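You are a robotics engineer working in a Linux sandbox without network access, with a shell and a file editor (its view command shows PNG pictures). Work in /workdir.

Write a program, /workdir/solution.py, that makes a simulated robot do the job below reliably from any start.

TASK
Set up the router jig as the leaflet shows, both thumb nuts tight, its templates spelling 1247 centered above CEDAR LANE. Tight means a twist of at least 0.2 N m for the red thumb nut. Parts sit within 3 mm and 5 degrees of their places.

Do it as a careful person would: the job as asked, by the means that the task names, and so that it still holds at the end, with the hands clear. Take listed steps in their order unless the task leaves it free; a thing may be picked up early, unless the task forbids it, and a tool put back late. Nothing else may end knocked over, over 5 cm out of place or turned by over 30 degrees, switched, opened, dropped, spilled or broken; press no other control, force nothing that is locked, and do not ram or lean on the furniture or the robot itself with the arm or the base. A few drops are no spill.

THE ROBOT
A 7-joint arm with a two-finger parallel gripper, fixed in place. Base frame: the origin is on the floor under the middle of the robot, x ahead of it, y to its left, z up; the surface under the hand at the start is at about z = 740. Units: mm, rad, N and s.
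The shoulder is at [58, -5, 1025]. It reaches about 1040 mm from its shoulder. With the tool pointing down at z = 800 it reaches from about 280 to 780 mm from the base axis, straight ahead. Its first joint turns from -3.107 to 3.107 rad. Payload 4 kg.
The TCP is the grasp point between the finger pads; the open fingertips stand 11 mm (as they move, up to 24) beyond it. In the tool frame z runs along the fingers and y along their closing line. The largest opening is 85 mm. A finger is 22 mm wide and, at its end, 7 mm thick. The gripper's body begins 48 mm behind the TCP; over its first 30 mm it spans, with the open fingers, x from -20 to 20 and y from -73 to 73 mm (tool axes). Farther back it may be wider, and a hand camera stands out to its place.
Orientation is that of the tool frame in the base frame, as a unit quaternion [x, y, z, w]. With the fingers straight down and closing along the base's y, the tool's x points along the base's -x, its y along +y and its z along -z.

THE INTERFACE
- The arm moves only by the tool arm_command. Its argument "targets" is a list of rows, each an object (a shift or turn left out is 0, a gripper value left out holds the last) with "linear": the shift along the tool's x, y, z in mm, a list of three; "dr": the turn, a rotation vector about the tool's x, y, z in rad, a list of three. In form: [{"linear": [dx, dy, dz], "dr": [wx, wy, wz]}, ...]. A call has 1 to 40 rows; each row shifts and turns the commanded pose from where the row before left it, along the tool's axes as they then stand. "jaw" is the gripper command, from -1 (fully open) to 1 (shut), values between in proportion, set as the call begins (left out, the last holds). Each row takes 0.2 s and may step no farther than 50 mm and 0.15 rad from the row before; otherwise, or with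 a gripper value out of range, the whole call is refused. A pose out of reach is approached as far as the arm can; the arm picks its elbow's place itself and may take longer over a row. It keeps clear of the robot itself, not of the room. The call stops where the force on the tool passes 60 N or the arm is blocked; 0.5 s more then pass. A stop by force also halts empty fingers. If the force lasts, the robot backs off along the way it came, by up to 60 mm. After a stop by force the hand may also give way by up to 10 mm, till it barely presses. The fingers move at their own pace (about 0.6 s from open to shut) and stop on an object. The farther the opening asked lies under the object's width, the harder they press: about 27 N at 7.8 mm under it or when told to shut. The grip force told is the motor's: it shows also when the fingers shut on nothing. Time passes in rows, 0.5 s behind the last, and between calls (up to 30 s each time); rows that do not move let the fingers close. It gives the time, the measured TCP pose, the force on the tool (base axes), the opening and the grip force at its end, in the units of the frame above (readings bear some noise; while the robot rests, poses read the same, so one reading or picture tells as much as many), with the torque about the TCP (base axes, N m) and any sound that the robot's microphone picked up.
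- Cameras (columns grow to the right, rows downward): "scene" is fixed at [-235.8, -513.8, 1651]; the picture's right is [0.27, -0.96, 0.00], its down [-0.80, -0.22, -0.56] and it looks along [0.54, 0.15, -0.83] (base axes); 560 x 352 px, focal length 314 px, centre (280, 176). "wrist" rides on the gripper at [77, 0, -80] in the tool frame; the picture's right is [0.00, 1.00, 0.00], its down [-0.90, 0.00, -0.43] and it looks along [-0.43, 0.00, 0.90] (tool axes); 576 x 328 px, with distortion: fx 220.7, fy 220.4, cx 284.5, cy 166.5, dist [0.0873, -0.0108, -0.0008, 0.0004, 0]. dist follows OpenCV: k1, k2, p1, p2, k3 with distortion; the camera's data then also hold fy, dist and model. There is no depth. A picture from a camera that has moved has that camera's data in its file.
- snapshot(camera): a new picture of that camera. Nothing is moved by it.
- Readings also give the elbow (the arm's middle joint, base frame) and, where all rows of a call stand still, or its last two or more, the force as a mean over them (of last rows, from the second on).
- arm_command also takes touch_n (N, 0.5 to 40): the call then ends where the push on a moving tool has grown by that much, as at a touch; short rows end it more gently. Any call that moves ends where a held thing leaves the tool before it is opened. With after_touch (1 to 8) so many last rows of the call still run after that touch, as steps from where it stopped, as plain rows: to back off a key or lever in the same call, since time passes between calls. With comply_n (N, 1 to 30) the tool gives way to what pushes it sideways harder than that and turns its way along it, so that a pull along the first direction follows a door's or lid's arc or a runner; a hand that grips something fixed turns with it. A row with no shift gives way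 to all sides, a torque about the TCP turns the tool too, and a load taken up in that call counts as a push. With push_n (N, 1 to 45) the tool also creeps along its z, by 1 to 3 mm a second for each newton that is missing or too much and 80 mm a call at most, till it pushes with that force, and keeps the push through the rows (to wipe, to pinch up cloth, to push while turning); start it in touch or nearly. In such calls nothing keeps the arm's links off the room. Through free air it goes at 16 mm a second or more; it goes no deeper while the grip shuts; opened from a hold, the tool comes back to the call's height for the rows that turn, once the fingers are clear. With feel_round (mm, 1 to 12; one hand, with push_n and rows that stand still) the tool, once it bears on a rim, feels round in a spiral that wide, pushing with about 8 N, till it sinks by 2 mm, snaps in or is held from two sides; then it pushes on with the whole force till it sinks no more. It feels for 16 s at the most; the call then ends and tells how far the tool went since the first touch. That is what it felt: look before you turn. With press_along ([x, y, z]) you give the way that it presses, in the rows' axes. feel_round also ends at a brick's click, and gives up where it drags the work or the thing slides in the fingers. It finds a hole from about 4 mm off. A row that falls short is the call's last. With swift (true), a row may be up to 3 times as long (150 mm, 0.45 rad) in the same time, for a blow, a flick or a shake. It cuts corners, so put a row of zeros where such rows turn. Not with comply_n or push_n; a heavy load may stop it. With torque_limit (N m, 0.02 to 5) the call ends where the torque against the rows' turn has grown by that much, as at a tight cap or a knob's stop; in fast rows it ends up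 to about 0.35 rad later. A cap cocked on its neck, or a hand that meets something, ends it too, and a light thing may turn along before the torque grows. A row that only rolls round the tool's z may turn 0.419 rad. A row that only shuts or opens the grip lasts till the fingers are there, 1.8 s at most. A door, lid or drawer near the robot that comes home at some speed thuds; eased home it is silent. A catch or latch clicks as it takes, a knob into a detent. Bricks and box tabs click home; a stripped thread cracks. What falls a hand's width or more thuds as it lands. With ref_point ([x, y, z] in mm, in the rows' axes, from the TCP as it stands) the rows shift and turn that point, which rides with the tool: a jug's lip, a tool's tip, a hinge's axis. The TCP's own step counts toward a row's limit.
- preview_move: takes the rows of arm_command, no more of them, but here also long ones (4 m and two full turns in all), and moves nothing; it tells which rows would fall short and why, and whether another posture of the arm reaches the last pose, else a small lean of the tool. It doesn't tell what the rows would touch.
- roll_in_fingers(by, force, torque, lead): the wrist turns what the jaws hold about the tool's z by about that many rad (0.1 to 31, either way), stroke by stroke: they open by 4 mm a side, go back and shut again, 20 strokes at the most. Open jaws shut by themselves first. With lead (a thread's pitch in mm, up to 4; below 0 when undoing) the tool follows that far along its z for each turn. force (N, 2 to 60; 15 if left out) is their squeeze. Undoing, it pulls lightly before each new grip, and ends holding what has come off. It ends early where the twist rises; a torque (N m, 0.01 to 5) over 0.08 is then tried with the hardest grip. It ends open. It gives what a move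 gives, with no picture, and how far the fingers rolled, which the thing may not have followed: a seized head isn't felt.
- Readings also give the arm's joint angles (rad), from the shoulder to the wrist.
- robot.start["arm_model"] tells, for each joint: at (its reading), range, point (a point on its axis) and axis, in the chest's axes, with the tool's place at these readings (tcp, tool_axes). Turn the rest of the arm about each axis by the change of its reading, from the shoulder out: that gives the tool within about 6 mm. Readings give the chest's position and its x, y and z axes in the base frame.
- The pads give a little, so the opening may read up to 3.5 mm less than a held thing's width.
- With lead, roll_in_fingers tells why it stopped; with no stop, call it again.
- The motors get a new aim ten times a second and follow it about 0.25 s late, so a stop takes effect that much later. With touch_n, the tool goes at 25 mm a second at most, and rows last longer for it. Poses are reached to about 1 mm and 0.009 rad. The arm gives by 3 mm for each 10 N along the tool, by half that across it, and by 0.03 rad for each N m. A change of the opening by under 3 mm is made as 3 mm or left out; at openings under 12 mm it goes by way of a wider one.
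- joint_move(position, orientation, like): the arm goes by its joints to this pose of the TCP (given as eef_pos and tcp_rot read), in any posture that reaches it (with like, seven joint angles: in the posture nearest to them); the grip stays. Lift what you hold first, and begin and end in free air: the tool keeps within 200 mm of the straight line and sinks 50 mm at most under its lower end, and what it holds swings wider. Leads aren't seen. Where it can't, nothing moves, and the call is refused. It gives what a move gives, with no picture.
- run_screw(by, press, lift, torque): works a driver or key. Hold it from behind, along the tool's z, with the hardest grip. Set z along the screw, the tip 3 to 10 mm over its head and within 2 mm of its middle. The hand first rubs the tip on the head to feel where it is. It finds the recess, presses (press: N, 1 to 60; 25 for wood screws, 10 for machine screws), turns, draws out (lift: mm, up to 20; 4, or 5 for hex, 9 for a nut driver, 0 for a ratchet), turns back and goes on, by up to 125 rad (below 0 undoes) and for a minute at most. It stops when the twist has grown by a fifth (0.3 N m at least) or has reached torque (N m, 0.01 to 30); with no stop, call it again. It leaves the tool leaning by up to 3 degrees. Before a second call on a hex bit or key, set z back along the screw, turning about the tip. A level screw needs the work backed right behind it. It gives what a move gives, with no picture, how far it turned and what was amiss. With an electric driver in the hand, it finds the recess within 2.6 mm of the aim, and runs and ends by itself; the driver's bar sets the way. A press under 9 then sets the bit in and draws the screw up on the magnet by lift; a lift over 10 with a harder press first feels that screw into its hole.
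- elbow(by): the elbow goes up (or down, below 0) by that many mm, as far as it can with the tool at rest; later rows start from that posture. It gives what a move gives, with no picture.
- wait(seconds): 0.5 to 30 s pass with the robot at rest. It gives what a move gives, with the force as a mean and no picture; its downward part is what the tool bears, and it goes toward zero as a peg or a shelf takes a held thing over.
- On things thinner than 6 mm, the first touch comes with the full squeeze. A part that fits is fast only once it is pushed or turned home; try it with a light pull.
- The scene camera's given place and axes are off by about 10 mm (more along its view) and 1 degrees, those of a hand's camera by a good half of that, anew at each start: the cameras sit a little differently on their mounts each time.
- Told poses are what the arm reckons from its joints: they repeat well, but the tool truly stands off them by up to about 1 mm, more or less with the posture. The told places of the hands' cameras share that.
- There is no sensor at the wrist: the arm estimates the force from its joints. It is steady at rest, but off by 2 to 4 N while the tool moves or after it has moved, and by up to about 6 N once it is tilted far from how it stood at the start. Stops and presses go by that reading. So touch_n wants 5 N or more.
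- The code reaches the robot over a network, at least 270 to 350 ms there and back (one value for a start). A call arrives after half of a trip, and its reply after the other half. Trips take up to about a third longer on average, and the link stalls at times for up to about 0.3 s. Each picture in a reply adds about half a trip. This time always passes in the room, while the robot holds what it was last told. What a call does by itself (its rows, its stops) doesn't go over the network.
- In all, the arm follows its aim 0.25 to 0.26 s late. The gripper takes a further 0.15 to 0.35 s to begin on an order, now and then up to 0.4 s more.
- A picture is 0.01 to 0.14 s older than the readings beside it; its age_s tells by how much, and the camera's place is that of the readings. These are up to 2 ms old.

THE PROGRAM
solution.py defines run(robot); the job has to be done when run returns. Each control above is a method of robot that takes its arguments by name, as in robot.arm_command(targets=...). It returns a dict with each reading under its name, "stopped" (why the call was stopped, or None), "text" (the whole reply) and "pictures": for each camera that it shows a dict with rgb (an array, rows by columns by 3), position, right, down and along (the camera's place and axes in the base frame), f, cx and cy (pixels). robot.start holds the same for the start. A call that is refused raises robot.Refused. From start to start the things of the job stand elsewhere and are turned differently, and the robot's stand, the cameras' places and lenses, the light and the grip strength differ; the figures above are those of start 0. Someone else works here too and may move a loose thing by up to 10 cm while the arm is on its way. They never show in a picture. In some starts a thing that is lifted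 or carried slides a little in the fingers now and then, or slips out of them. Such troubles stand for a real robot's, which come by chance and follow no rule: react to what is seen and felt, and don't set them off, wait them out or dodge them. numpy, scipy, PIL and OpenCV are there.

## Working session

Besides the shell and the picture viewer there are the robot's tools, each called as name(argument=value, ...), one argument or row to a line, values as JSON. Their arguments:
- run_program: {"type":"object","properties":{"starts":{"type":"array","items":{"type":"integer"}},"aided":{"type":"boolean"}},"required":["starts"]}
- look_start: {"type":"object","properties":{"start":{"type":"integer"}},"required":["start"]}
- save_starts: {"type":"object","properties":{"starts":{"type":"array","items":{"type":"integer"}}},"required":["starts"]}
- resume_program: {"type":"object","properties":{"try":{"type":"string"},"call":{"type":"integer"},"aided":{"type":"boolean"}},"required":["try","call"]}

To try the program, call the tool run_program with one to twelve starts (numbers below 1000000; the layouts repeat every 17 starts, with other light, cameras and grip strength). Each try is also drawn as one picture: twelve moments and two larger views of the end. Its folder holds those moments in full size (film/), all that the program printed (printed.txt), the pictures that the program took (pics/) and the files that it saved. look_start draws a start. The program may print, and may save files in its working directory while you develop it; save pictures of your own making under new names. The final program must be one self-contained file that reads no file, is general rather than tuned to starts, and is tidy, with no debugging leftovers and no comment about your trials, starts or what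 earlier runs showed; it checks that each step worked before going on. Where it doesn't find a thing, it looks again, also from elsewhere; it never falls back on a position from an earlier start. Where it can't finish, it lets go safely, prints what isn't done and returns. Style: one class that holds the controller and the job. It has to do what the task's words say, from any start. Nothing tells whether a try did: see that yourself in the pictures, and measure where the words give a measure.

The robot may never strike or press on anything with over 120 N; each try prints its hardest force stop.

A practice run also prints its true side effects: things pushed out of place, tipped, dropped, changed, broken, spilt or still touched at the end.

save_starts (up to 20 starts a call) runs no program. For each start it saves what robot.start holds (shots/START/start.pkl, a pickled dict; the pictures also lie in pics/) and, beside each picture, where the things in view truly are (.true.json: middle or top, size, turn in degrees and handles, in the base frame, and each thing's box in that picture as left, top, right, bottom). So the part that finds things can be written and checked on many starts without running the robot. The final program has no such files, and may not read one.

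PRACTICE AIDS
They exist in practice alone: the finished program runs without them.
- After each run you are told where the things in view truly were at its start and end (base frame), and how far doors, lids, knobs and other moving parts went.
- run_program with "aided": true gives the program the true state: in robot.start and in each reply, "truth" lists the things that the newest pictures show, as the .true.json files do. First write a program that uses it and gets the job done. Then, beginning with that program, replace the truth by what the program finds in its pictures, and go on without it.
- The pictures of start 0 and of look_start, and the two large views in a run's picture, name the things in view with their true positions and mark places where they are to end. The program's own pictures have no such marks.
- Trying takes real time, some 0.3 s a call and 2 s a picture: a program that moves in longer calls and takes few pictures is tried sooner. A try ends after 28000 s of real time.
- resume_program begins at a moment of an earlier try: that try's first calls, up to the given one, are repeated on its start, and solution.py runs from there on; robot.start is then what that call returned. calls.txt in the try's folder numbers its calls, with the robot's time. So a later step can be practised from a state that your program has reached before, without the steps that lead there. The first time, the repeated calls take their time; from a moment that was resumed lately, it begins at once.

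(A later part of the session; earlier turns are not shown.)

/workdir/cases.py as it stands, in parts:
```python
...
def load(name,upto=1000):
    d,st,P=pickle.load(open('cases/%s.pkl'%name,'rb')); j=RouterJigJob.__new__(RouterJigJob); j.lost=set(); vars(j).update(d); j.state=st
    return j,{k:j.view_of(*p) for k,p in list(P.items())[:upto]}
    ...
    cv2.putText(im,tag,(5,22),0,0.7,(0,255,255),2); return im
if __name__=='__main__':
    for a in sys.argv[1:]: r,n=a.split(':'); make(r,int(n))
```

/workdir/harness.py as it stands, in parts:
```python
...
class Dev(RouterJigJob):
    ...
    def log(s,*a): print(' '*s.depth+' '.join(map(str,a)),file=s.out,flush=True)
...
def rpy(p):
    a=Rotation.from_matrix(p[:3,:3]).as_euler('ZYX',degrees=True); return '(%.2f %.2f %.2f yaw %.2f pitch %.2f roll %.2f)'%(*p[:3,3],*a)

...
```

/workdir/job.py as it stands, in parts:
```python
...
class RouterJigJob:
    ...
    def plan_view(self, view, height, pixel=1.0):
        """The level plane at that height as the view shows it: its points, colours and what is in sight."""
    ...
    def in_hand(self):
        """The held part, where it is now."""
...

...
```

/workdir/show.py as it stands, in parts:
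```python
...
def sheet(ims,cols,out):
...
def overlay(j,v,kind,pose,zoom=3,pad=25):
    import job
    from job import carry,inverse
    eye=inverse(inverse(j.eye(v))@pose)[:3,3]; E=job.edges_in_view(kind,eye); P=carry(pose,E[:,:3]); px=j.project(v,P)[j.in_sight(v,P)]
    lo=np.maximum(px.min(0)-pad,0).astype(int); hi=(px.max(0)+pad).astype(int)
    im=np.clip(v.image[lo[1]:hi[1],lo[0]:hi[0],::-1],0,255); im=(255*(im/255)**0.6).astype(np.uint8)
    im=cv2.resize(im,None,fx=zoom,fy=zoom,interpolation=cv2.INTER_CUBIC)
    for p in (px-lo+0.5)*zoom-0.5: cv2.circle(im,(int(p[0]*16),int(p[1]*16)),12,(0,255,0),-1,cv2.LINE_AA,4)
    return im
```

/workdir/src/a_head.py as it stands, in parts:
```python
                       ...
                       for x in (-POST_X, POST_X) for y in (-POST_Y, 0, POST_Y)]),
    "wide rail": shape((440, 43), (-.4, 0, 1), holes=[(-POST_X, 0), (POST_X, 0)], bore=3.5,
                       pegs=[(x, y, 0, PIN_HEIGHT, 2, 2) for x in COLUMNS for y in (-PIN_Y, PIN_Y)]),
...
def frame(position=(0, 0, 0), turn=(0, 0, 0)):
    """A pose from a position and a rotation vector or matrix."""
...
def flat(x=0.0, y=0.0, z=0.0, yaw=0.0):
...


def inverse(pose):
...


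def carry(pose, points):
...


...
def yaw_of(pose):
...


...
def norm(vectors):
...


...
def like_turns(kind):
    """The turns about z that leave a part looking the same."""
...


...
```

```bash
cd /workdir; sed -i 's/E=job.edges_in_view(kind,eye)/E=job.edges_in_view(kind,eye,pose[2,:3])/' show.py; cat > t47.py <<'E'
from cases import *
from show import sheet,overlay
import sys,time
def pin_rows(j,view,yaw):
    plan,way=j.plan_view(view,j.table+40),np.array([np.cos(yaw),np.sin(yaw)])
    img=cv2.GaussianBlur(plan.image,(0,0),1.0)
    before,after=(img-np.roll(img,np.round(k*way[::-1]).astype(int),(0,1)) for k in (-6,6))
    ridge=np.sqrt(np.maximum(before*after,0).sum(-1))*plan.seen
    spots=np.argwhere((ridge>6)&(ridge==cv2.dilate(ridge,np.ones((9,9)))))[:,::-1]
    steps=(spots[None]-spots[:,None])/4
    i,k=np.nonzero((np.abs(norm(steps)/36-1)<0.17)&(steps@way>0.93*norm(steps)))
    rows=(spots[i,None,None]+np.add.outer(np.arange(-5,1),np.arange(19)/2)[...,None]*steps[i,k,None,None]).reshape(-1,19,2)
    x,y=np.clip(rows+.5,0,len(ridge)-1).astype(int).T
    val=np.log(cv2.dilate(ridge,np.ones((5,5)))[y,x]+3)
    score=np.tanh((val[::2]-np.median(val[1::2],0))/1.5).mean(0)
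    eye=j.eye(view)[:3,3]; out=[]
    for n in np.argsort(-score)[:200]:
        ends=np.c_[rows[n,[0,-1]],(0,0)]+plan.points[0,0]; span=ends[1]-ends[0]
        pose=flat(*(eye+(ends.mean(0)-eye)*324/norm(span)),np.arctan2(span[1],span[0]))
        if score[n]>0.6 and all(abs((inverse(o[1])@flat(*ends.mean(0)))[1,3])>6 for o in out): out.append((score[n],flat(*ends.mean(0),yaw_of(pose)),pose))
    return out
def fit_row(j,kind,row,views):
    fits=[j.fit(kind,row@flat(yaw=turn)@frame(turn=(roll,0,0))@flat(0,-SHAPES[kind].pegs[0,1],-4),views,(4,3,2,1.5),(10,10,10,.3,.1,.1)) for turn in like_turns(kind)[:1+(kind=='wide rail')] for roll in np.arange(-4,5)*0.45]
    fits.sort(key=lambda f:-f.match); best=fits[0]
    f2=max((j.fit(kind,best.pose@flat(x=36*k),views,(3,2,1.5),(10,10,10,.3,.1,.1)) for k in range(-2,3)),key=lambda f:f.match)
    return f2,fits
if __name__=='__main__':
  A=[]
  for name in sys.argv[1:]:
    j,V=load(name,2); part=j.in_hand(); print(name,part.kind); views=list(V.values()); res=[]
    for k,v in V.items():
        for s,_,row in pin_rows(j,v,yaw_of(part.pose)):
            t=time.time(); loc=carry(inverse(j.jig),row[:3,3])
            if any(np.abs(carry(inverse(o.pose),row[:3,3])[1]-o2)<5 for o in j.placed+j.loose if o.kind in RAILS for o2 in SHAPES[o.kind].pegs[:2,1] if abs(o.pose[2,3]+3-row[2,3])<9): continue
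            f,fits=fit_row(j,part.kind,row,views); res.append(f)
            print('   %d %.2f (%.0f %.0f %.0f) -> %s m%.2f sc%.2f %s'%(k,s,*loc,rpy(inverse(j.jig)@f.pose),f.match,f.score,f.shares),' '.join('%.2f'%g.match for g in fits[:4]),'%.1fs'%(time.time()-t))
    if res:
        f=max(res,key=lambda f:f.match); im=overlay(j,views[0],part.kind,f.pose,2,15); cv2.putText(im,name,(5,22),0,0.7,(0,255,255),2); A.append(im)
  sheet(A,2,'v/a.png')
E
python3 t47.py 300_157 301_151 304_58 306_188 308_54 310_133 311_106 347_82 351_58 354_114 382_82 309_58 340_124 2>&1 | sed -E 's/\.([0-9])[0-9] /.\1 /3g' | cut -c1-170
```

```text
300_157 narrow rail
   160 0.89 (-5 19 23) -> (-2.94 14.9 22.2 yaw -0.1 pitch 0.6 roll -38.05) m0.4 sc0.5 [0.5 0.5  0.44] 0.4 0.3 0.2 0.2 0.4s
   160 0.83 (181 -5 33) -> (111.07 -7.9 29.1 yaw 4.7 pitch 0.8 roll 57.32) m0.2 sc0.1 [0.2  0.   0.32] 0.2 0.2 0.2 0.2 0.4s
   160 0.74 (-103 -20 22) -> (-34.35 -15.2 10.4 yaw 0.1 pitch -0.1 roll 12.70) m0.4 sc0.4 [0.4 0.3 0.59] 0.2 0.2 0.2 0.2 0.4s
   160 0.70 (74 -226 1) -> (1.24 -233.2 -10.2 yaw 0.3 pitch -0.5 roll -5.79) m0.6 sc0.6 [0.6 0.5 0.86] 0.6 0.6 0.6 0.5 0.4s
   160 0.69 (-198 -155 -62) -> (-168.76 -142.3 -77.7 yaw -0.2 pitch 2.6 roll 18.98) m0.6 sc0.0 [0.6 1.   0.  ] 0.2 0.2 0.2 0.2 0.4s
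   160 0.67 (117 -17 42) -> (47.62 -12.3 52.0 yaw -0.7 pitch 3.3 roll 71.32) m0.3 sc0.4 [0.4 0.   0.4 ] 0.3 0.2 0.2 0.2 0.4s
   160 0.66 (232 -135 28) -> (202.81 -143.4 33.0 yaw 4.1 pitch 3.0 roll -101.61) m0.2 sc0.1 [0.1 0.   0.41] 0.2 0.1 0.1 0.1 0.3s
   160 0.65 (202 -126 -8) -> (166.37 -124.6 -15.0 yaw -0.4 pitch 0.2 roll -2.40) m0.2 sc0.2 [0.3 0.6 0.22] 0.9 0.3 0.2 0.2 0.4s
   162 0.95 (-1 20 23) -> (-2.87 14.5 21.4 yaw -0.1 pitch 0.6 roll -34.44) m0.4 sc0.5 [0.6 0.5 0.43] 0.4 0.4 0.4 0.3 0.4s
   162 0.82 (-215 -5 26) -> (-142.31 -11.4 21.1 yaw -3.0 pitch 0.0 roll 12.42) m0.2 sc0.2 [0.2 0.4 0.22] 0.2 0.2 0.1 0.1 0.4s
   162 0.80 (-211 -28 -28) -> (-245.34 -23.7 -31.0 yaw -0.8 pitch 4.0 roll 2.68) m0.2 sc0.2 [0.3 0.6 0.27] 0.2 0.2 0.1 0.1 0.4s
   162 0.76 (-204 -36 -15) -> (-240.93 -47.8 -21.7 yaw 9.0 pitch -1.3 roll -103.35) m0.2 sc0.1 [0.1 0.   0.29] 0.2 0.1 0.1 0.1 0.4s
   162 0.73 (-179 5 37) -> (-145.40 12.1 32.4 yaw 5.7 pitch 1.8 roll 69.75) m0.2 sc0.1 [0.1 0.   0.4 ] 0.2 0.2 0.2 0.2 0.4s
   162 0.73 (-168 -40 -6) -> (-234.35 -68.6 -0.0 yaw 17.8 pitch -0.0 roll -104.57) m0.2 sc0.1 [0.1 0.   0.39] 0.2 0.2 0.2 0.2 0.4s
   162 0.73 (-252 10 31) -> (-248.26 7.5 34.9 yaw -10.4 pitch -0.5 roll -71.63) m0.2 sc0.1 [0.1 0.   0.33] 0.2 0.2 0.2 0.1 0.4s
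   162 0.73 (-217 30 23) -> (-216.55 33.7 22.7 yaw -5.5 pitch -1.9 roll 81.53) m0.2 sc0.1 [0.2 0.   0.38] 0.2 0.2 0.2 0.2 0.4s
   162 0.73 (-107 -247 -25) -> (-34.59 -233.2 -10.0 yaw 1.1 pitch -1.7 roll -12.56) m0.6 sc0.6 [0.6 0.2 0.86] 0.6 0.6 0.6 0.6 0.4s
   162 0.71 (-148 13 30) -> (-73.16 11.8 30.5 yaw -0.2 pitch 2.2 roll -97.84) m0.4 sc0.3 [0.4 0.   0.63] 0.4 0.2 0.2 0.2 0.4s
   162 0.68 (-266 -99 14) -> (-237.89 -114.5 5.2 yaw -14.0 pitch 1.5 roll -31.02) m0.2 sc0.1 [0.1 0.4 0.31] 0.2 0.2 0.2 0.1 0.3s
   162 0.68 (150 -120 -4) -> (77.86 -105.6 -3.4 yaw -1.0 pitch 2.2 roll 79.24) m0.5 sc0.5 [0.5 0.   0.59] 0.4 0.2 0.2 0.2 0.4s
   162 0.67 (-247 -124 8) -> (-206.14 -116.2 12.7 yaw -0.3 pitch 0.1 roll 103.14) m0.3 sc0.3 [0.4 0.   0.31] 0.3 0.2 0.2 0.2 0.4s
   162 0.66 (257 -168 -61) -> (287.61 -167.3 -61.8 yaw 14.3 pitch -7.2 roll -111.67) m0.2 sc0.0 [0.0 0.   0.38] 0.1 0.1 0.1 0.1 0.3s
301_151 narrow rail
   155 0.96 (12 35 11) -> (15.69 32.1 11.4 yaw 179.7 pitch -2.9 roll 93.74) m0.7 sc0.9 [0.9 0.   0.65] 0.7 0.6 0.5 0.5 0.4s
   157 0.96 (12 34 11) -> (15.83 32.2 11.5 yaw 179.8 pitch -0.0 roll 89.54) m0.7 sc0.9 [0.9 0.   0.72] 0.7 0.6 0.6 0.5 0.4s
   157 0.84 (-216 -8 25) -> (-179.16 -15.2 17.6 yaw 176.1 pitch -1.8 roll 84.28) m0.2 sc0.2 [0.3 0.   0.25] 0.2 0.2 0.2 0.1 0.4s
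   157 0.82 (-215 3 27) -> (-144.24 16.2 30.6 yaw -172.1 pitch 1.9 roll -112.75) m0.2 sc0.1 [0.1 0.   0.31] 0.2 0.2 0.1 0.1 0.4s
   157 0.76 (-249 7 30) -> (-178.62 18.0 32.1 yaw -173.7 pitch 2.5 roll -104.60) m0.2 sc0.1 [0.1 0.   0.32] 0.1 0.1 0.1 0.1 0.4s
   157 0.75 (-238 23 -9) -> (-170.92 43.4 -15.1 yaw -166.0 pitch -1.7 roll -94.25) m0.2 sc0.1 [0.1 0.   0.37] 0.2 0.2 0.2 0.2 0.4s
304_58 wide rail
   62 0.78 (-18 -242 -48) -> (-19.83 -245.9 -29.9 yaw -176.7 pitch 2.4 roll 74.63) m0.4 sc0.0 [0.3 0.   0.49] 0.3 0.3 0.2 0.2 1.0s
   62 0.77 (196 -116 3) -> (196.10 -121.6 -19.8 yaw 2.3 pitch -3.1 roll -81.93) m0.4 sc0.5 [0.7  0.   0.38] 0.2 0.2 0.2 0.2 1.0s
   62 0.76 (79 -210 31) -> (114.61 -211.9 49.6 yaw -174.9 pitch 0.8 roll 86.77) m0.2 sc0.2 [0.2 0.   0.34] 0.2 0.2 0.2 0.2 1.0s
   62 0.71 (-131 -147 -23) -> (-59.65 -142.0 -17.5 yaw -177.6 pitch 5.0 roll -86.46) m0.5 sc0.8 [0.8 0.   0.52] 0.5 0.2 0.2 0.2 1.0s
   62 0.70 (-104 -83 -24) -> (-29.22 -78.3 -40.2 yaw -179.8 pitch -0.1 roll -95.62) m0.6 sc0.7 [0.7 0.   0.69] 0.5 0.5 0.5 0.5 1.1s
   62 0.67 (71 -139 23) -> (34.69 -137.6 7.0 yaw -177.7 pitch 1.0 roll -82.93) m0.5 sc0.9 [0.9 0.   0.41] 0.2 0.2 0.2 0.2 1.1s
   62 0.67 (-75 -94 23) -> (-140.87 -68.3 8.8 yaw 163.3 pitch 0.0 roll -106.01) m0.2 sc0.2 [0.2 0.   0.36] 0.2 0.2 0.2 0.2 1.1s
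   62 0.66 (-18 -158 -38) -> (48.50 -124.3 -43.8 yaw 12.9 pitch -0.4 roll -1.81) m0.2 sc0.2 [0.2  0.3 0.37] 0.2 0.2 0.2 0.2 1.1s
   64 0.86 (12 -86 -5) -> (9.77 -84.5 -26.4 yaw 0.2 pitch 0.2 roll -84.03) m0.6 sc0.9 [1.   0.   0.52] 0.6 0.6 0.5 0.5 1.1s
   64 0.79 (-236 -156 -1) -> (-200.62 -152.5 16.0 yaw 8.4 pitch 0.0 roll 97.31) m0.2 sc0.2 [0.2 0.   0.36] 0.2 0.2 0.2 0.2 1.0s
   64 0.78 (-205 -109 13) -> (-170.12 -100.7 -7.5 yaw 13.9 pitch 0.1 roll -81.48) m0.3 sc0.2 [0.2 0.   0.39] 0.2 0.2 0.2 0.2 1.0s
   64 0.77 (-302 -153 19) -> (-362.90 -112.7 26.2 yaw -19.6 pitch 4.6 roll 31.26) m0.2 sc0.2 [0.2  0.2 0.33] 0.2 0.2 0.2 0.2 0.9s
   64 0.75 (-239 -108 16) -> (-164.41 -98.6 4.3 yaw -179.5 pitch -1.8 roll -94.53) m0.4 sc0.6 [0.7 0.   0.39] 0.4 0.3 0.3 0.3 1.0s
   64 0.75 (-195 -122 33) -> (-163.70 -126.4 11.3 yaw 174.3 pitch -2.3 roll -80.15) m0.2 sc0.1 [0.2 0.   0.39] 0.2 0.2 0.2 0.2 1.0s
   64 0.73 (-169 -154 13) -> (-238.81 -166.4 -2.9 yaw 8.9 pitch -0.4 roll -79.40) m0.2 sc0.1 [0.1 0.   0.35] 0.2 0.2 0.2 0.2 1.0s
   64 0.73 (-463 38 -50) -> (-381.48 10.1 -56.3 yaw -17.3 pitch 1.3 roll -81.34) m0.3 sc0.1 [0.1 0.   0.43] 0.2 0.2 0.2 0.2 0.8s
   64 0.71 (-265 -101 32) -> (-267.58 -101.7 46.2 yaw -12.5 pitch -1.2 roll 103.43) m0.2 sc0.1 [0.1 0.   0.41] 0.2 0.2 0.2 0.2 1.0s
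   64 0.69 (-200 -51 9) -> (-129.22 -71.3 -3.2 yaw -16.4 pitch -0.4 roll -81.43) m0.2 sc0.2 [0.2 0.   0.34] 0.2 0.2 0.2 0.2 1.0s
   64 0.69 (-335 52 26) -> (-373.76 63.4 42.3 yaw -13.0 pitch 2.8 roll 105.16) m0.3 sc0.2 [0.2 0.   0.37] 0.3 0.3 0.2 0.2 0.8s
   64 0.68 (-357 58 -7) -> (-419.96 60.3 21.1 yaw 2.5 pitch 2.0 roll 94.84) m0.3 sc0.2 [0.2 0.   0.45] 0.3 0.2 0.2 0.2 0.8s
   64 0.68 (-155 -207 27) -> (-195.29 -211.7 10.2 yaw 159.9 pitch -4.7 roll -26.39) m0.2 sc0.1 [0.1 0.   0.34] 0.2 0.2 0.2 0.2 0.9s
   64 0.66 (-235 -31 19) -> (-166.24 -32.3 -5.9 yaw 175.6 pitch 0.2 roll -55.72) m0.2 sc0.1 [0.2 0.7 0.37] 0.3 0.3 0.2 0.2 1.0s
   64 0.66 (-260 -89 40) -> (-331.18 -72.3 54.7 yaw 162.1 pitch -0.6 roll 82.61) m0.2 sc0.1 [0.1 0.   0.34] 0.2 0.2 0.2 0.2 0.9s
306_188 narrow rail
   191 0.97 (1 -15 31) -> (1.14 -16.3 27.6 yaw 0.0 pitch -0.0 roll -1.75) m0.7 sc0.9 [0.9 0.9 0.7 ] 0.7 0.7 0.7 0.7 0.4s
   191 0.95 (0 39 10) -> (0.46 38.0 10.6 yaw 1.8 pitch -0.0 roll 0.48) m0.8 sc1.0 [1.  1.  0.7] 0.8 0.8 0.7 0.7 0.4s
   191 0.82 (-178 -17 34) -> (-141.97 -13.3 30.6 yaw 0.2 pitch 1.1 roll 73.53) m0.3 sc0.2 [0.2 0.   0.58] 0.3 0.2 0.2 0.2 0.4s
   191 0.81 (-178 34 31) -> (-251.35 25.2 24.0 yaw 5.6 pitch -0.6 roll -73.10) m0.2 sc0.1 [0.2  0.   0.47] 0.2 0.2 0.2 0.2 0.4s
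   191 0.81 (-246 -18 -22) -> (-180.39 -27.0 -27.2 yaw -9.0 pitch 0.2 roll 65.50) m0.3 sc0.2 [0.2 0.   0.43] 0.2 0.2 0.2 0.2 0.4s
   191 0.77 (-145 0 43) -> (-108.25 -4.4 39.8 yaw -6.4 pitch 0.6 roll -14.16) m0.2 sc0.1 [0.2 0.5 0.37] 0.2 0.2 0.2 0.2 0.4s
   191 0.74 (-178 -25 33) -> (-213.15 -31.8 27.9 yaw 7.1 pitch -0.5 roll -84.53) m0.3 sc0.2 [0.2  0.   0.47] 0.2 0.2 0.2 0.2 0.4s
   191 0.74 (-6 178 10) -> (-3.78 179.0 7.7 yaw -0.7 pitch 1.3 roll 18.62) m0.2 sc0.1 [0.1 0.4  0.37] 0.2 0.2 0.2 0.2 0.4s
   191 0.74 (-215 13 36) -> (-212.15 15.6 34.5 yaw -10.9 pitch 1.6 roll 33.73) m0.2 sc0.1 [0.2 0.   0.33] 0.2 0.2 0.2 0.2 0.4s
   191 0.73 (-146 12 28) -> (-109.68 18.0 23.3 yaw 6.2 pitch 0.5 roll 74.63) m0.2 sc0.2 [0.2 0.   0.34] 0.2 0.2 0.2 0.2 0.4s
   191 0.72 (-171 13 -33) -> (-98.53 10.8 -30.9 yaw 0.1 pitch -0.5 roll -103.03) m0.4 sc0.4 [0.5  0.   0.58] 0.3 0.3 0.2 0.2 0.4s
   191 0.71 (-403 -91 -27) -> (-431.70 -94.4 -15.7 yaw 4.4 pitch 1.7 roll -92.96) m0.3 sc0.2 [0.2 0.   0.53] 0.2 0.2 0.2 0.2 0.3s
   193 0.99 (-33 -15 32) -> (1.15 -16.3 27.6 yaw 0.0 pitch -0.0 roll -1.73) m0.7 sc0.9 [0.9 0.9 0.7 ] 0.6 0.6 0.6 0.6 0.4s
   193 0.98 (-35 37 13) -> (0.46 38.0 10.6 yaw 1.8 pitch -0.0 roll 0.53) m0.8 sc1.0 [1.   1.   0.69] 0.7 0.7 0.5 0.5 0.4s
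   193 0.81 (254 1 -14) -> (290.40 -3.5 -18.0 yaw -5.8 pitch 0.1 roll 29.84) m0.2 sc0.1 [0.1 0.5 0.38] 0.2 0.2 0.2 0.2 0.4s
   193 0.76 (146 -3 36) -> (145.55 -7.3 37.9 yaw 7.3 pitch -1.4 roll -103.55) m0.2 sc0.2 [0.2  0.   0.44] 0.2 0.2 0.2 0.2 0.4s
   193 0.76 (225 -23 35) -> (222.46 -24.8 33.4 yaw -19.8 pitch 1.4 roll -32.01) m0.2 sc0.1 [0.2 0.5 0.35] 0.2 0.2 0.2 0.2 0.4s
   193 0.75 (17 181 12) -> (88.45 170.0 16.0 yaw -5.6 pitch -1.0 roll -129.20) m0.3 sc0.2 [0.3 0.   0.38] 0.2 0.2 0.2 0.2 0.4s
   193 0.74 (-71 -13 23) -> (-35.29 -14.9 24.8 yaw -2.4 pitch 0.5 roll -31.62) m0.3 sc0.2 [0.2 0.4 0.36] 0.2 0.2 0.2 0.2 0.4s
   193 0.70 (110 36 20) -> (144.13 43.7 18.9 yaw 8.4 pitch -1.1 roll 82.01) m0.2 sc0.1 [0.2  0.   0.38] 0.2 0.2 0.2 0.2 0.4s
   193 0.70 (197 183 31) -> (195.88 179.7 29.0 yaw 6.5 pitch -0.4 roll -42.59) m0.3 sc0.2 [0.2 0.6 0.43] 0.3 0.3 0.3 0.2 0.4s
308_54 wide rail
   57 0.87 (-10 -87 -4) -> (-6.45 -86.6 -20.8 yaw 0.0 pitch 0.5 roll -83.45) m0.5 sc0.5 [0.7 0.   0.56] 0.5 0.5 0.4 0.4 1.1s
   57 0.80 (-223 -123 -26) -> (-156.03 -120.1 -15.5 yaw -3.1 pitch 1.8 roll 83.65) m0.4 sc0.4 [0.5 0.   0.54] 0.4 0.4 0.3 0.3 1.1s
   57 0.67 (-262 -107 -7) -> (-191.17 -114.8 8.1 yaw -12.4 pitch 0.0 roll 79.70) m0.3 sc0.2 [0.2 0.   0.46] 0.3 0.3 0.3 0.3 1.1s
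   57 0.65 (-263 -142 9) -> (-262.31 -147.1 -8.1 yaw -160.6 pitch -0.2 roll -53.22) m0.3 sc0.2 [0.2 0.6 0.38] 0.3 0.2 0.2 0.2 1.1s
   57 0.65 (-364 -156 31) -> (-398.77 -164.3 46.8 yaw -166.6 pitch -0.0 roll 101.32) m0.3 sc0.2 [0.2 0.   0.47] 0.3 0.3 0.3 0.3 0.9s
   57 0.65 (-311 -121 -18) -> (-380.95 -115.4 -34.1 yaw -5.3 pitch 0.3 roll -80.11) m0.3 sc0.2 [0.3  0.   0.45] 0.3 0.3 0.3 0.3 1.0s
   57 0.65 (34 -286 -4) -> (-39.62 -266.4 -3.0 yaw 176.8 pitch -4.6 roll -96.22) m0.4 sc0.3 [0.3 0.   0.55] 0.3 0.3 0.3 0.3 0.8s
   57 0.65 (-153 -241 -60) -> (-122.44 -270.2 -51.7 yaw 157.4 pitch -4.5 roll 55.76) m0.3 sc0.2 [0.2 0.8 0.45] 0.3 0.3 0.3 0.3 1.1s
   57 0.65 (-194 -147 -1) -> (-229.01 -149.1 18.9 yaw 3.8 pitch 2.1 roll 100.63) m0.3 sc0.2 [0.2 0.   0.41] 0.3 0.3 0.3 0.3 1.1s
   57 0.65 (-343 -1 7) -> (-343.97 -9.1 -5.7 yaw -12.0 pitch 0.9 roll -104.86) m0.3 sc0.1 [0.2 0.   0.43] 0.3 0.3 0.3 0.2 0.9s
   57 0.64 (-186 -163 -41) -> (-255.03 -181.9 -53.2 yaw -173.1 pitch 2.4 roll -30.84) m0.3 sc0.2 [0.3 0.4 0.4 ] 0.3 0.3 0.3 0.2 1.1s
   57 0.64 (-186 -67 -6) -> (-181.09 -60.9 -20.7 yaw 157.2 pitch 0.3 roll -97.50) m0.3 sc0.2 [0.2 0.   0.38] 0.3 0.3 0.3 0.3 1.2s
   57 0.63 (-304 -192 23) -> (-374.11 -168.0 41.6 yaw 161.7 pitch -0.2 roll 103.80) m0.3 sc0.2 [0.2 0.   0.44] 0.3 0.3 0.3 0.3 0.9s
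   57 0.62 (-362 -29 36) -> (-391.83 -28.7 35.3 yaw 9.9 pitch 0.7 roll -32.32) m0.4 sc0.3 [0.3 0.5 0.49] 0.3 0.3 0.3 0.3 0.8s
   57 0.62 (-399 -183 -53) -> (-430.85 -176.3 -53.2 yaw 14.9 pitch -1.5 roll -30.22) m0.3 sc0.2 [0.2 0.7 0.49] 0.3 0.3 0.3 0.3 1.0s
   57 0.62 (-187 -252 22) -> (-192.52 -269.6 11.8 yaw -173.5 pitch 1.5 roll -25.53) m0.4 sc0.5 [0.5 0.   0.  ] 0.4 0.3 0.3 0.3 0.8s
   57 0.62 (-228 -56 31) -> (-298.98 -77.6 14.8 yaw -166.6 pitch -0.8 roll -51.09) m0.3 sc0.1 [0.1 0.6 0.4 ] 0.3 0.3 0.3 0.3 1.1s
   57 0.61 (-369 -46 28) -> (-399.92 -34.3 23.3 yaw 5.4 pitch -4.5 roll -28.08) m0.3 sc0.3 [0.3 0.3 0.38] 0.3 0.3 0.3 0.3 0.9s
   59 0.83 (-123 -127 -18) -> (-122.02 -127.5 0.4 yaw 174.9 pitch 1.3 roll 104.45) m0.2 sc0.2 [0.2 0.   0.37] 0.3 0.3 0.3 0.3 1.2s
   59 0.81 (241 -160 -7) -> (239.45 -143.1 1.0 yaw -6.1 pitch -0.6 roll 29.91) m0.3 sc0.2 [0.2 0.5 0.38] 0.3 0.3 0.2 0.2 1.1s
   59 0.75 (-6 -87 -0) -> (-6.35 -86.6 -20.3 yaw 0.0 pitch 0.4 roll -83.46) m0.5 sc0.5 [0.7 0.   0.56] 0.5 0.5 0.5 0.4 1.2s
   59 0.73 (218 109 27) -> (153.39 137.7 36.0 yaw 161.2 pitch 0.3 roll 109.30) m0.4 sc0.3 [0.3 0.   0.55] 0.4 0.4 0.3 0.3 0.8s
   59 0.69 (220 109 40) -> (186.09 116.0 26.7 yaw -12.8 pitch 3.9 roll -77.43) m0.5 sc0.5 [0.5 0.   0.59] 0.5 0.4 0.4 0.4 0.8s
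   59 0.67 (303 24 15) -> (371.18 13.8 33.0 yaw -17.3 pitch -1.8 roll 67.25) m0.4 sc0.3 [0.3 0.5  0.5 ] 0.3 0.3 0.3 0.3 0.8s
   59 0.67 (31 149 28) -> (63.18 162.5 41.4 yaw 13.2 pitch -2.7 roll 28.55) m0.4 sc0.2 [0.2 0.   0.6 ] 0.3 0.3 0.3 0.3 0.7s
   59 0.66 (263 45 37) -> (295.51 35.4 57.9 yaw -19.7 pitch 3.4 roll 84.82) m0.3 sc0.2 [0.2 0.6 0.44] 0.3 0.3 0.3 0.3 0.8s
   59 0.65 (24 -149 -6) -> (21.93 -148.5 9.8 yaw -5.9 pitch -1.2 roll 98.24) m0.3 sc0.2 [0.2 0.   0.38] 0.3 0.3 0.3 0.3 1.2s
   59 0.64 (331 -71 27) -> (401.17 -53.5 13.9 yaw 19.1 pitch 0.0 roll -107.86) m0.3 sc0.3 [0.3 0.   0.44] 0.3 0.3 0.3 0.3 1.0s
   59 0.64 (217 96 28) -> (179.65 90.5 39.9 yaw 169.4 pitch 0.5 roll 55.92) m0.3 sc0.2 [0.2 0.   0.51] 0.3 0.3 0.3 0.3 0.8s
   59 0.64 (-55 -247 -20) -> (-129.78 -252.9 -35.6 yaw 176.8 pitch 0.1 roll -48.89) m0.4 sc0.1 [0.3 0.   0.55] 0.3 0.3 0.3 0.3 1.0s
   59 0.63 (173 -138 -2) -> (98.87 -140.2 -12.0 yaw -177.9 pitch -0.6 roll -76.75) m0.3 sc0.2 [0.2 0.   0.37] 0.3 0.3 0.3 0.2 1.1s
   59 0.63 (120 -213 40) -> (86.82 -231.8 28.1 yaw -171.0 pitch -2.0 roll -27.89) m0.3 sc0.2 [0.2 0.   0.48] 0.3 0.3 0.3 0.3 0.9s
   59 0.63 (-127 83 15) -> (-197.87 99.5 30.5 yaw -14.7 pitch -2.0 roll 101.48) m0.3 sc0.3 [0.3 0.   0.45] 0.3 0.3 0.3 0.3 0.8s
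   59 0.62 (-13 157 19) -> (17.18 178.2 29.1 yaw 20.6 pitch 2.2 roll 50.63) m0.4 sc0.3 [0.3 0.   0.62] 0.3 0.3 0.3 0.3 0.7s
   59 0.61 (227 61 48) -> (163.72 91.5 26.4 yaw -15.5 pitch 0.5 roll -51.41) m0.5 sc0.4 [0.4 0.   0.7 ] 0.4 0.3 0.3 0.3 0.8s
   59 0.61 (52 268 -46) -> (86.43 286.0 -36.7 yaw 6.8 pitch 0.8 roll 46.00) m0.4 sc0.2 [0.2 0.   0.61] 0.4 0.4 0.4 0.4 0.7s
310_133 narrow rail
   136 0.94 (-168 -98 -11) -> (-132.46 -103.1 -29.0 yaw 179.4 pitch -1.7 roll 18.39) m0.6 sc0.7 [0.7 0.6 0.67] 0.5 0.5 0.5 0.5 0.4s
   136 0.93 (-20 -42 9) -> (-17.30 -37.9 9.3 yaw -179.4 pitch 0.1 roll -92.18) m0.8 sc0.9 [0.9 0.   0.8 ] 0.7 0.7 0.7 0.6 0.5s
   136 0.81 (-216 3 45) -> (-180.53 10.9 39.8 yaw -173.3 pitch 0.9 roll -81.90) m0.2 sc0.1 [0.1 0.   0.41] 0.2 0.2 0.2 0.2 0.4s
   136 0.81 (-205 -108 -18) -> (-131.99 -104.7 -24.5 yaw -177.3 pitch -1.9 roll -54.31) m0.2 sc0.2 [0.2 0.   0.42] 0.2 0.2 0.2 0.2 0.4s
   136 0.77 (-285 -171 -33) -> (-252.60 -178.5 -45.4 yaw -174.0 pitch -1.1 roll 38.89) m0.2 sc0.0 [0.1  0.5 0.33] 0.2 0.2 0.2 0.2 0.4s
   136 0.76 (-183 24 27) -> (-107.65 17.8 18.9 yaw -179.9 pitch -0.9 roll 55.42) m0.3 sc0.4 [0.4 0.   0.38] 0.3 0.3 0.2 0.2 0.4s
   136 0.76 (-266 -137 4) -> (-266.51 -140.3 -3.0 yaw -159.5 pitch -0.8 roll 31.31) m0.2 sc0.1 [0.2  0.7 0.38] 0.2 0.2 0.2 0.2 0.4s
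   136 0.75 (-220 -213 -54) -> (-217.46 -220.1 -54.5 yaw 169.2 pitch -1.3 roll 102.23) m0.2 sc0.1 [0.1 0.   0.45] 0.2 0.2 0.2 0.2 0.4s
   138 0.97 (-23 -102 -24) -> (11.79 -103.1 -28.4 yaw 179.8 pitch -0.1 roll 18.66) m0.8 sc0.9 [0.9 1.   0.89] 0.7 0.7 0.7 0.7 0.5s
   138 0.91 (-15 -42 7) -> (-17.28 -37.9 9.3 yaw -179.4 pitch 0.1 roll -91.84) m0.8 sc0.9 [0.9 0.   0.78] 0.8 0.7 0.7 0.4 0.4s
   138 0.78 (-223 -183 -6) -> (-289.93 -181.7 3.8 yaw -178.0 pitch 1.2 roll -128.13) m0.2 sc0.1 [0.1 0.   0.34] 0.2 0.2 0.2 0.1 0.4s
   138 0.74 (-199 -162 11) -> (-200.60 -156.2 10.4 yaw -159.0 pitch 1.6 roll -84.56) m0.2 sc0.1 [0.2  0.   0.39] 0.2 0.2 0.2 0.2 0.4s
311_106 narrow rail
   109 0.87 (0 37 10) -> (2.24 38.0 10.0 yaw -179.6 pitch 0.1 roll -97.15) m0.8 sc0.9 [0.9 0.   0.77] 0.8 0.7 0.7 0.5 0.5s
   109 0.86 (83 -213 3) -> (9.38 -227.0 -12.9 yaw -179.5 pitch -0.3 roll 2.55) m0.7 sc0.7 [0.7 1.   0.94] 0.6 0.6 0.6 0.6 0.4s
   109 0.79 (3 23 10) -> (0.30 22.4 10.3 yaw 176.6 pitch 2.0 roll 83.60) m0.3 sc0.2 [0.2 0.   0.43] 0.3 0.3 0.2 0.2 0.5s
   109 0.72 (-208 -121 -30) -> (-133.99 -116.0 -26.5 yaw -177.4 pitch 3.1 roll 108.08) m0.5 sc0.5 [0.5 0.   0.68] 0.5 0.5 0.5 0.4 0.4s
   109 0.69 (139 -152 -14) -> (74.92 -179.5 -12.0 yaw -161.7 pitch -1.1 roll 90.27) m0.3 sc0.2 [0.2 0.5  0.48] 0.2 0.2 0.2 0.2 0.4s
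   109 0.69 (-165 -94 40) -> (-234.52 -104.1 40.9 yaw -168.2 pitch 0.4 roll -75.74) m0.3 sc0.2 [0.2 0.   0.55] 0.3 0.3 0.3 0.3 0.4s
   109 0.69 (186 3 47) -> (112.89 -3.1 42.1 yaw -176.5 pitch 0.4 roll -14.74) m0.2 sc0.2 [0.2 0.4 0.36] 0.2 0.2 0.2 0.2 0.4s
   109 0.69 (71 29 13) -> (71.90 34.0 14.9 yaw -173.0 pitch 0.0 roll -111.25) m0.2 sc0.1 [0.1 0.   0.4 ] 0.2 0.2 0.2 0.2 0.5s
   109 0.68 (246 71 29) -> (323.35 87.4 11.9 yaw -165.5 pitch -1.3 roll 4.24) m0.2 sc0.1 [0.1 0.6 0.45] 0.2 0.2 0.2 0.2 0.4s
   109 0.67 (183 8 24) -> (253.58 -0.4 20.2 yaw 174.8 pitch 0.4 roll 64.17) m0.3 sc0.2 [0.2 0.3 0.44] 0.3 0.3 0.3 0.2 0.4s
   111 0.91 (-0 35 10) -> (2.23 38.0 9.9 yaw -179.6 pitch 0.1 roll -97.05) m0.8 sc0.9 [0.9 0.   0.77] 0.8 0.7 0.7 0.4 0.5s
   111 0.79 (-267 -64 14) -> (-232.31 -64.4 11.3 yaw -171.9 pitch -0.4 roll 98.35) m0.3 sc0.2 [0.2 0.   0.49] 0.2 0.2 0.2 0.2 0.4s
   111 0.74 (-249 0 -14) -> (-248.70 1.4 -15.0 yaw -176.8 pitch -2.4 roll -76.85) m0.2 sc0.1 [0.2  0.   0.41] 0.2 0.2 0.2 0.2 0.4s
   111 0.74 (-213 7 42) -> (-214.22 10.4 35.8 yaw -171.5 pitch 0.1 roll -79.00) m0.3 sc0.1 [0.2 0.   0.48] 0.3 0.2 0.2 0.2 0.4s
   111 0.72 (-210 20 -12) -> (-247.86 16.8 -15.5 yaw -174.1 pitch 1.3 roll -63.20) m0.2 sc0.2 [0.2 0.   0.39] 0.2 0.2 0.2 0.2 0.4s
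   111 0.72 (-261 -64 27) -> (-266.53 -58.7 23.2 yaw 165.5 pitch 2.2 roll -3.55) m0.3 sc0.2 [0.2 0.5 0.44] 0.4 0.2 0.2 0.2 0.4s
   111 0.71 (-2 177 -15) -> (34.49 172.0 -13.6 yaw -178.1 pitch -0.7 roll 77.01) m0.3 sc0.3 [0.3 0.   0.41] 0.3 0.3 0.3 0.3 0.5s
   111 0.69 (176 -156 -61) -> (157.59 -119.2 -85.1 yaw 179.8 pitch -0.1 roll -70.48) m0.2 sc0.1 [0.1 0.   0.5 ] 0.3 0.3 0.3 0.3 0.4s
   111 0.68 (-365 -119 -61) -> (-298.72 -136.5 -66.6 yaw 164.5 pitch 1.1 roll -72.19) m0.3 sc0.1 [0.2 0.   0.47] 0.3 0.3 0.2 0.2 0.4s
   111 0.67 (-129 -188 15) -> (-134.81 -205.8 0.3 yaw 171.4 pitch 6.3 roll 76.46) m0.3 sc0.2 [0.2 1.   0.51] 0.3 0.3 0.3 0.2 0.4s
   111 0.67 (-237 -27 5) -> (-166.43 -45.7 8.8 yaw 166.3 pitch 0.4 roll 114.23) m0.3 sc0.2 [0.2 0.   0.4 ] 0.2 0.2 0.2 0.2 0.4s
   111 0.67 (-34 16 33) -> (35.18 15.1 30.8 yaw 176.3 pitch 1.5 roll -91.84) m0.2 sc0.2 [0.2 0.   0.29] 0.2 0.2 0.2 0.2 0.5s
   111 0.67 (-354 -26 33) -> (-356.00 -26.6 29.9 yaw 165.7 pitch -1.6 roll -10.20) m0.3 sc0.2 [0.2 0.3 0.49] 0.3 0.3 0.3 0.2 0.3s
   111 0.66 (-145 -1 28) -> (-181.27 3.7 21.9 yaw 174.2 pitch 1.6 roll -32.62) m0.3 sc0.2 [0.2 0.6 0.45] 0.2 0.2 0.2 0.2 0.4s
   111 0.66 (67 -146 16) -> (66.89 -154.3 5.7 yaw -156.2 pitch 2.4 roll 37.69) m0.3 sc0.2 [0.2 0.5 0.45] 0.2 0.2 0.2 0.2 0.4s
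   111 0.66 (-244 43 -37) -> (-314.12 72.8 -43.7 yaw 160.0 pitch -1.0 roll -73.56) m0.2 sc0.1 [0.1 0.   0.44] 0.2 0.2 0.2 0.2 0.4s
   111 0.65 (-34 179 4) -> (1.95 180.9 -2.8 yaw -173.9 pitch -0.5 roll 19.65) m0.3 sc0.3 [0.3 0.4 0.39] 0.3 0.3 0.3 0.3 0.4s
   111 0.65 (148 -111 -4) -> (76.50 -91.7 -8.6 yaw 175.3 pitch -4.7 roll 6.26) m0.3 sc0.3 [0.3 0.4 0.31] 0.3 0.3 0.3 0.3 0.3s
   111 0.65 (-383 -94 -47) -> (-385.88 -99.2 -53.0 yaw 159.5 pitch 0.8 roll 65.72) m0.3 sc0.2 [0.2 0.5  0.51] 0.3 0.3 0.3 0.3 0.3s
   111 0.65 (-61 -130 23) -> (-95.53 -127.7 10.3 yaw -170.5 pitch 0.7 roll -20.78) m0.4 sc0.2 [0.2 0.6 0.59] 0.3 0.2 0.2 0.2 0.3s
347_82 narrow rail
   85 0.73 (-246 16 -27) -> (-315.21 22.9 -24.2 yaw 171.0 pitch -0.1 roll 23.27) m0.2 sc0.1 [0.1 0.6 0.24] 0.2 0.1 0.1 0.1 0.4s
   85 0.70 (-260 -31 31) -> (-293.29 -16.6 30.5 yaw 154.4 pitch -0.5 roll 73.73) m0.2 sc0.2 [0.2 0.   0.28] 0.2 0.2 0.1 0.1 0.4s
   85 0.68 (-206 15 1) -> (-205.54 20.3 2.6 yaw -177.0 pitch 0.9 roll -76.54) m0.2 sc0.1 [0.1 0.   0.36] 0.2 0.2 0.2 0.2 0.4s
   85 0.67 (-190 -214 15) -> (-227.22 -213.0 8.7 yaw 170.2 pitch -1.0 roll 99.24) m0.2 sc0.1 [0.1 0.   0.39] 0.2 0.2 0.2 0.2 0.4s
   85 0.67 (-180 -23 29) -> (-142.78 -15.8 13.1 yaw -179.4 pitch -2.8 roll -20.06) m0.4 sc0.4 [0.4 0.3 0.5 ] 0.3 0.3 0.2 0.2 0.4s
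   85 0.67 (-213 -9 32) -> (-214.18 -9.5 30.3 yaw 172.1 pitch -0.7 roll 39.20) m0.2 sc0.1 [0.1 0.6 0.27] 0.2 0.1 0.1 0.1 0.4s
   85 0.66 (-151 -97 -35) -> (-78.46 -100.2 -38.1 yaw 178.0 pitch -1.2 roll -77.77) m0.4 sc0.3 [0.4 0.   0.64] 0.4 0.4 0.4 0.4 0.4s
   85 0.66 (-174 12 -17) -> (-179.66 16.6 -21.4 yaw -167.4 pitch 1.3 roll -63.99) m0.2 sc0.1 [0.1 0.   0.36] 0.2 0.2 0.2 0.1 0.4s
   85 0.65 (-381 -14 -15) -> (-377.38 -14.3 -9.8 yaw -161.8 pitch 2.9 roll -70.70) m0.2 sc0.1 [0.1 0.4 0.31] 0.2 0.2 0.2 0.2 0.3s
   85 0.65 (-332 -78 25) -> (-335.91 -79.8 17.0 yaw 173.1 pitch -0.2 roll 70.65) m0.2 sc0.1 [0.2 0.   0.41] 0.2 0.2 0.2 0.2 0.4s
   85 0.64 (-332 -182 -43) -> (-334.09 -181.4 -49.7 yaw 171.5 pitch -0.9 roll -55.29) m0.2 sc0.1 [0.1 0.   0.35] 0.2 0.2 0.2 0.2 0.4s
   85 0.63 (-237 -72 -6) -> (-202.77 -57.4 -5.4 yaw -162.5 pitch -2.0 roll -15.60) m0.1 sc0.1 [0.1 0.2 0.31] 0.1 0.1 0.1 0.1 0.4s
   85 0.63 (-212 -168 -12) -> (-239.31 -171.0 -9.8 yaw -173.3 pitch -0.0 roll 29.21) m0.1 sc0.0 [0.0 0.2 0.33] 0.1 0.1 0.1 0.1 0.4s
   85 0.62 (-374 -134 15) -> (-381.40 -134.3 3.6 yaw 173.4 pitch -0.3 roll -70.88) m0.2 sc0.1 [0.1 0.   0.32] 0.2 0.2 0.2 0.1 0.3s
   85 0.62 (-69 6 27) -> (-70.78 13.9 15.4 yaw 175.0 pitch 2.8 roll -38.84) m0.2 sc0.1 [0.1 0.3 0.3 ] 0.2 0.2 0.1 0.1 0.5s
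   85 0.61 (-210 -72 -37) -> (-279.24 -92.7 -41.4 yaw -164.6 pitch 2.2 roll -36.31) m0.2 sc0.1 [0.1 0.5  0.38] 0.2 0.2 0.2 0.2 0.4s
   85 0.61 (-248 -53 -28) -> (-181.40 -30.8 -32.2 yaw -162.7 pitch 1.8 roll -31.38) m0.1 sc0.1 [0.1 0.3 0.25] 0.1 0.1 0.1 0.1 0.4s
   87 0.72 (-109 -98 -22) -> (-42.24 -101.3 -37.4 yaw 177.8 pitch -2.6 roll -78.19) m0.5 sc0.3 [0.4 0.   0.71] 0.4 0.4 0.4 0.4 0.4s
   87 0.69 (181 -3 12) -> (110.00 -17.1 9.9 yaw -173.0 pitch 0.6 roll 87.57) m0.2 sc0.1 [0.1 0.   0.38] 0.2 0.2 0.2 0.2 0.4s
   87 0.68 (217 -9 13) -> (144.98 -10.6 12.3 yaw -177.0 pitch -0.1 roll -52.24) m0.2 sc0.1 [0.1 0.2 0.41] 0.2 0.2 0.2 0.2 0.4s
   87 0.67 (126 -237 -51) -> (59.03 -242.1 -39.9 yaw -172.7 pitch -4.3 roll -4.24) m0.1 sc0.1 [0.1 0.2 0.25] 0.1 0.1 0.1 0.1 0.4s
   87 0.66 (-69 -198 29) -> (-139.18 -179.6 29.8 yaw 163.7 pitch -1.7 roll 35.88) m0.1 sc0.1 [0.1 0.5 0.26] 0.1 0.1 0.1 0.1 0.4s
   87 0.66 (-134 -167 33) -> (-136.81 -172.0 29.9 yaw 159.6 pitch -2.3 roll 61.51) m0.1 sc0.1 [0.1 0.3 0.26] 0.1 0.1 0.1 0.1 0.4s
   87 0.64 (121 -30 42) -> (83.52 -32.9 37.6 yaw 175.6 pitch 3.1 roll 27.97) m0.2 sc0.2 [0.2 0.4 0.26] 0.2 0.2 0.2 0.2 0.4s
   87 0.62 (-62 -21 -3) -> (-100.81 -18.4 -9.9 yaw -179.7 pitch -0.9 roll -97.50) m0.4 sc0.4 [0.5  0.   0.52] 0.4 0.4 0.4 0.2 0.4s
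   87 0.62 (-116 -245 -4) -> (-190.65 -223.2 -12.2 yaw 166.3 pitch 2.4 roll -71.97) m0.2 sc0.1 [0.1 0.   0.39] 0.2 0.2 0.2 0.2 0.4s
   87 0.62 (181 4 13) -> (108.65 15.9 12.6 yaw 174.1 pitch 1.6 roll -107.95) m0.2 sc0.1 [0.1 0.   0.37] 0.2 0.2 0.2 0.2 0.4s
   87 0.60 (-133 -116 32) -> (-95.03 -114.9 37.6 yaw 173.5 pitch -0.2 roll -92.06) m0.2 sc0.1 [0.1 0.   0.26] 0.2 0.2 0.1 0.1 0.4s
351_58 wide rail
   62 0.92 (-8 -123 -21) -> (-41.14 -104.6 -20.0 yaw -0.1 pitch 0.6 roll 25.86) m0.5 sc0.7 [0.7 0.5  0.52] 0.5 0.4 0.4 0.4 1.0s
   62 0.89 (-6 -101 -6) -> (-4.79 -107.5 -15.4 yaw -179.9 pitch 0.2 roll -41.24) m0.6 sc0.8 [0.8 0.   0.63] 0.5 0.4 0.4 0.3 1.1s
   62 0.79 (-309 13 2) -> (-341.90 35.0 -13.0 yaw -10.8 pitch -0.1 roll -31.50) m0.3 sc0.2 [0.2 0.8 0.37] 0.2 0.2 0.2 0.2 0.9s
   62 0.75 (-151 -114 -20) -> (-185.24 -109.1 -34.9 yaw 175.6 pitch 1.9 roll -79.36) m0.3 sc0.2 [0.2 0.   0.4 ] 0.2 0.2 0.2 0.2 1.0s
   62 0.72 (-69 184 40) -> (-148.17 179.9 52.4 yaw 170.2 pitch -1.4 roll 30.62) m0.8 sc0.8 [0.8 0.   0.  ] 0.5 0.3 0.3 0.3 0.8s
   62 0.72 (-149 210 -41) -> (-70.46 211.5 -54.0 yaw -166.6 pitch -3.7 roll -27.78) m0.3 sc0.2 [0.2 0.   0.43] 0.3 0.3 0.3 0.3 0.8s
   62 0.70 (-36 166 32) -> (-104.54 185.5 -0.2 yaw -7.9 pitch 4.0 roll -81.10) m0.4 sc0.5 [0.5 0.   0.36] 0.3 0.3 0.3 0.3 0.9s
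   62 0.69 (-10 -105 3) -> (26.89 -110.7 16.2 yaw -177.4 pitch -1.0 roll 92.61) m0.3 sc0.1 [0.3 0.   0.43] 0.3 0.3 0.2 0.2 1.0s
   62 0.69 (-383 19 -2) -> (-308.63 29.1 3.1 yaw -5.7 pitch 0.5 roll 31.48) m0.3 sc0.1 [0.2 0.6 0.43] 0.3 0.2 0.2 0.2 0.9s
   62 0.69 (-239 -54 -4) -> (-304.33 -23.3 12.4 yaw -20.8 pitch 1.0 roll 72.94) m0.2 sc0.1 [0.2 0.   0.36] 0.2 0.2 0.2 0.2 1.0s
   62 0.68 (-37 165 47) -> (-109.51 174.1 59.9 yaw -9.5 pitch -2.6 roll 101.97) m0.3 sc0.2 [0.2 0.   0.46] 0.3 0.3 0.3 0.3 0.8s
   62 0.68 (-347 -67 5) -> (-347.78 -60.3 18.6 yaw 1.8 pitch 1.5 roll 74.72) m0.3 sc0.1 [0.1 0.   0.47] 0.3 0.3 0.3 0.2 0.9s
   62 0.67 (-55 191 45) -> (-126.43 195.4 66.7 yaw -7.7 pitch 2.4 roll 106.81) m0.3 sc0.4 [0.4 0.   0.38] 0.3 0.3 0.3 0.3 0.8s
   62 0.66 (-144 206 -20) -> (-75.82 232.6 -12.4 yaw -164.4 pitch -0.4 roll 115.54) m0.3 sc0.1 [0.1 0.   0.43] 0.3 0.2 0.2 0.2 0.8s
   62 0.65 (24 182 -57) -> (-46.19 213.0 -53.4 yaw -12.7 pitch -1.3 roll 58.83) m0.3 sc0.0 [0.2 0.3 0.41] 0.3 0.3 0.2 0.2 1.0s
   62 0.65 (-307 -123 -48) -> (-376.59 -125.6 -22.5 yaw -176.4 pitch -3.0 roll 103.05) m0.3 sc0.2 [0.2 0.   0.35] 0.3 0.3 0.3 0.3 1.0s
   62 0.65 (-390 -45 -26) -> (-426.51 -53.5 -43.1 yaw 14.7 pitch 0.4 roll -79.88) m0.3 sc0.2 [0.2 0.   0.51] 0.3 0.3 0.3 0.3 0.9s
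   62 0.65 (-218 -100 -42) -> (-218.16 -98.8 -26.1 yaw 175.1 pitch -3.1 roll 105.75) m0.2 sc0.2 [0.2 0.   0.35] 0.2 0.2 0.2 0.2 1.1s
   62 0.65 (-91 135 31) -> (-90.48 119.5 34.6 yaw 177.6 pitch 0.6 roll 21.72) m0.3 sc0.3 [0.3 0.4 0.35] 0.3 0.3 0.2 0.2 1.0s
   62 0.64 (-340 -52 17) -> (-370.76 -34.3 30.8 yaw -5.5 pitch -0.8 roll 54.44) m0.3 sc0.2 [0.2 0.   0.39] 0.3 0.2 0.2 0.2 0.9s
   62 0.64 (-112 237 42) -> (-183.95 273.9 43.1 yaw -13.4 pitch -3.8 roll 41.35) m0.4 sc0.2 [0.2 0.3 0.66] 0.4 0.4 0.4 0.3 0.7s
   62 0.64 (-289 -2 -34) -> (-326.96 -2.8 -52.4 yaw -178.8 pitch 2.1 roll -86.61) m0.3 sc0.2 [0.2 0.   0.43] 0.3 0.3 0.3 0.2 1.0s
   64 0.87 (-8 -124 -24) -> (-76.91 -107.7 -15.8 yaw 0.0 pitch -0.0 roll 41.33) m0.5 sc0.7 [0.7 0.   0.61] 0.5 0.4 0.4 0.4 1.1s
   64 0.86 (-7 -98 -6) -> (-77.00 -111.5 5.1 yaw 179.8 pitch -0.5 roll 31.81) m0.5 sc0.6 [0.7  0.3 0.51] 0.4 0.4 0.4 0.4 1.1s
   64 0.84 (-160 -140 14) -> (-244.22 -149.0 15.4 yaw -176.5 pitch 0.6 roll 99.72) m0.4 sc0.1 [0.1 0.   0.59] 0.3 0.3 0.3 0.2 0.8s
   64 0.77 (2 -108 48) -> (-72.40 -90.6 52.6 yaw 0.3 pitch -0.2 roll 29.07) m0.4 sc0.5 [0.6 0.5 0.38] 0.4 0.3 0.3 0.2 0.9s
   64 0.74 (-196 -135 17) -> (-127.43 -149.9 0.2 yaw -174.1 pitch 6.4 roll -20.46) m0.4 sc0.4 [0.5 0.8 0.31] 0.4 0.4 0.4 0.4 0.7s
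   64 0.74 (146 -225 3) -> (216.91 -240.5 -19.8 yaw -178.6 pitch 1.6 roll -50.74) m0.5 sc0.5 [0.5 0.   0.65] 0.5 0.5 0.4 0.4 0.7s
   64 0.73 (-128 -150 18) -> (-157.74 -140.7 41.1 yaw 6.9 pitch -8.2 roll 99.96) m0.5 sc0.7 [0.7 0.   0.45] 0.5 0.4 0.3 0.3 0.8s
   64 0.71 (-168 -151 5) -> (-166.41 -163.3 8.9 yaw -163.3 pitch -2.0 roll 36.24) m0.3 sc0.1 [0.2  0.4 0.45] 0.3 0.2 0.2 0.2 0.9s
   64 0.68 (-184 -174 -31) -> (-179.69 -194.3 -37.5 yaw -163.4 pitch 3.0 roll -21.12) m0.3 sc0.0 [0.1 0.4 0.62] 0.3 0.3 0.3 0.2 0.8s
   64 0.66 (20 -150 25) -> (19.62 -155.2 -1.3 yaw 168.9 pitch -0.9 roll -72.43) m0.3 sc0.2 [0.2  0.   0.42] 0.3 0.2 0.2 0.2 0.8s
   64 0.65 (267 -148 29) -> (193.62 -147.4 49.8 yaw -179.1 pitch 1.1 roll 100.47) m0.3 sc0.4 [0.4 0.   0.42] 0.3 0.3 0.3 0.3 0.7s
   64 0.65 (209 -181 3) -> (210.02 -199.7 6.8 yaw -155.2 pitch 4.4 roll 44.74) m0.3 sc0.1 [0.1 0.6 0.44] 0.3 0.3 0.3 0.2 0.7s
   64 0.64 (-81 -123 -34) -> (-76.92 -107.7 -15.9 yaw 0.0 pitch -0.1 roll 41.30) m0.5 sc0.7 [0.7 0.   0.6 ] 0.5 0.4 0.3 0.3 1.1s
Traceback (most recent call last):
  File "/workdir/t47.py", line 38, in <module>
    f=max(res,key=lambda f:f.match); im=overlay(j,views[0],part.kind,f.pose,2,15); cv2.putText(im,name,(5,22),0,0.7,(0,255,255),2); A.append(im)
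                                        ~~~~~~~^^^^^^^^^^^^^^^^^^^^^^^^^^^^^^^^^^
  File "/workdir/show.py", line 31, in overlay
    lo=np.maximum(px.min(0)-pad,0).astype(int); hi=(px.max(0)+pad).astype(int)
                  ~~~~~~^^^
ValueError: zero-size array to reduction operation minimum which has no identity
```

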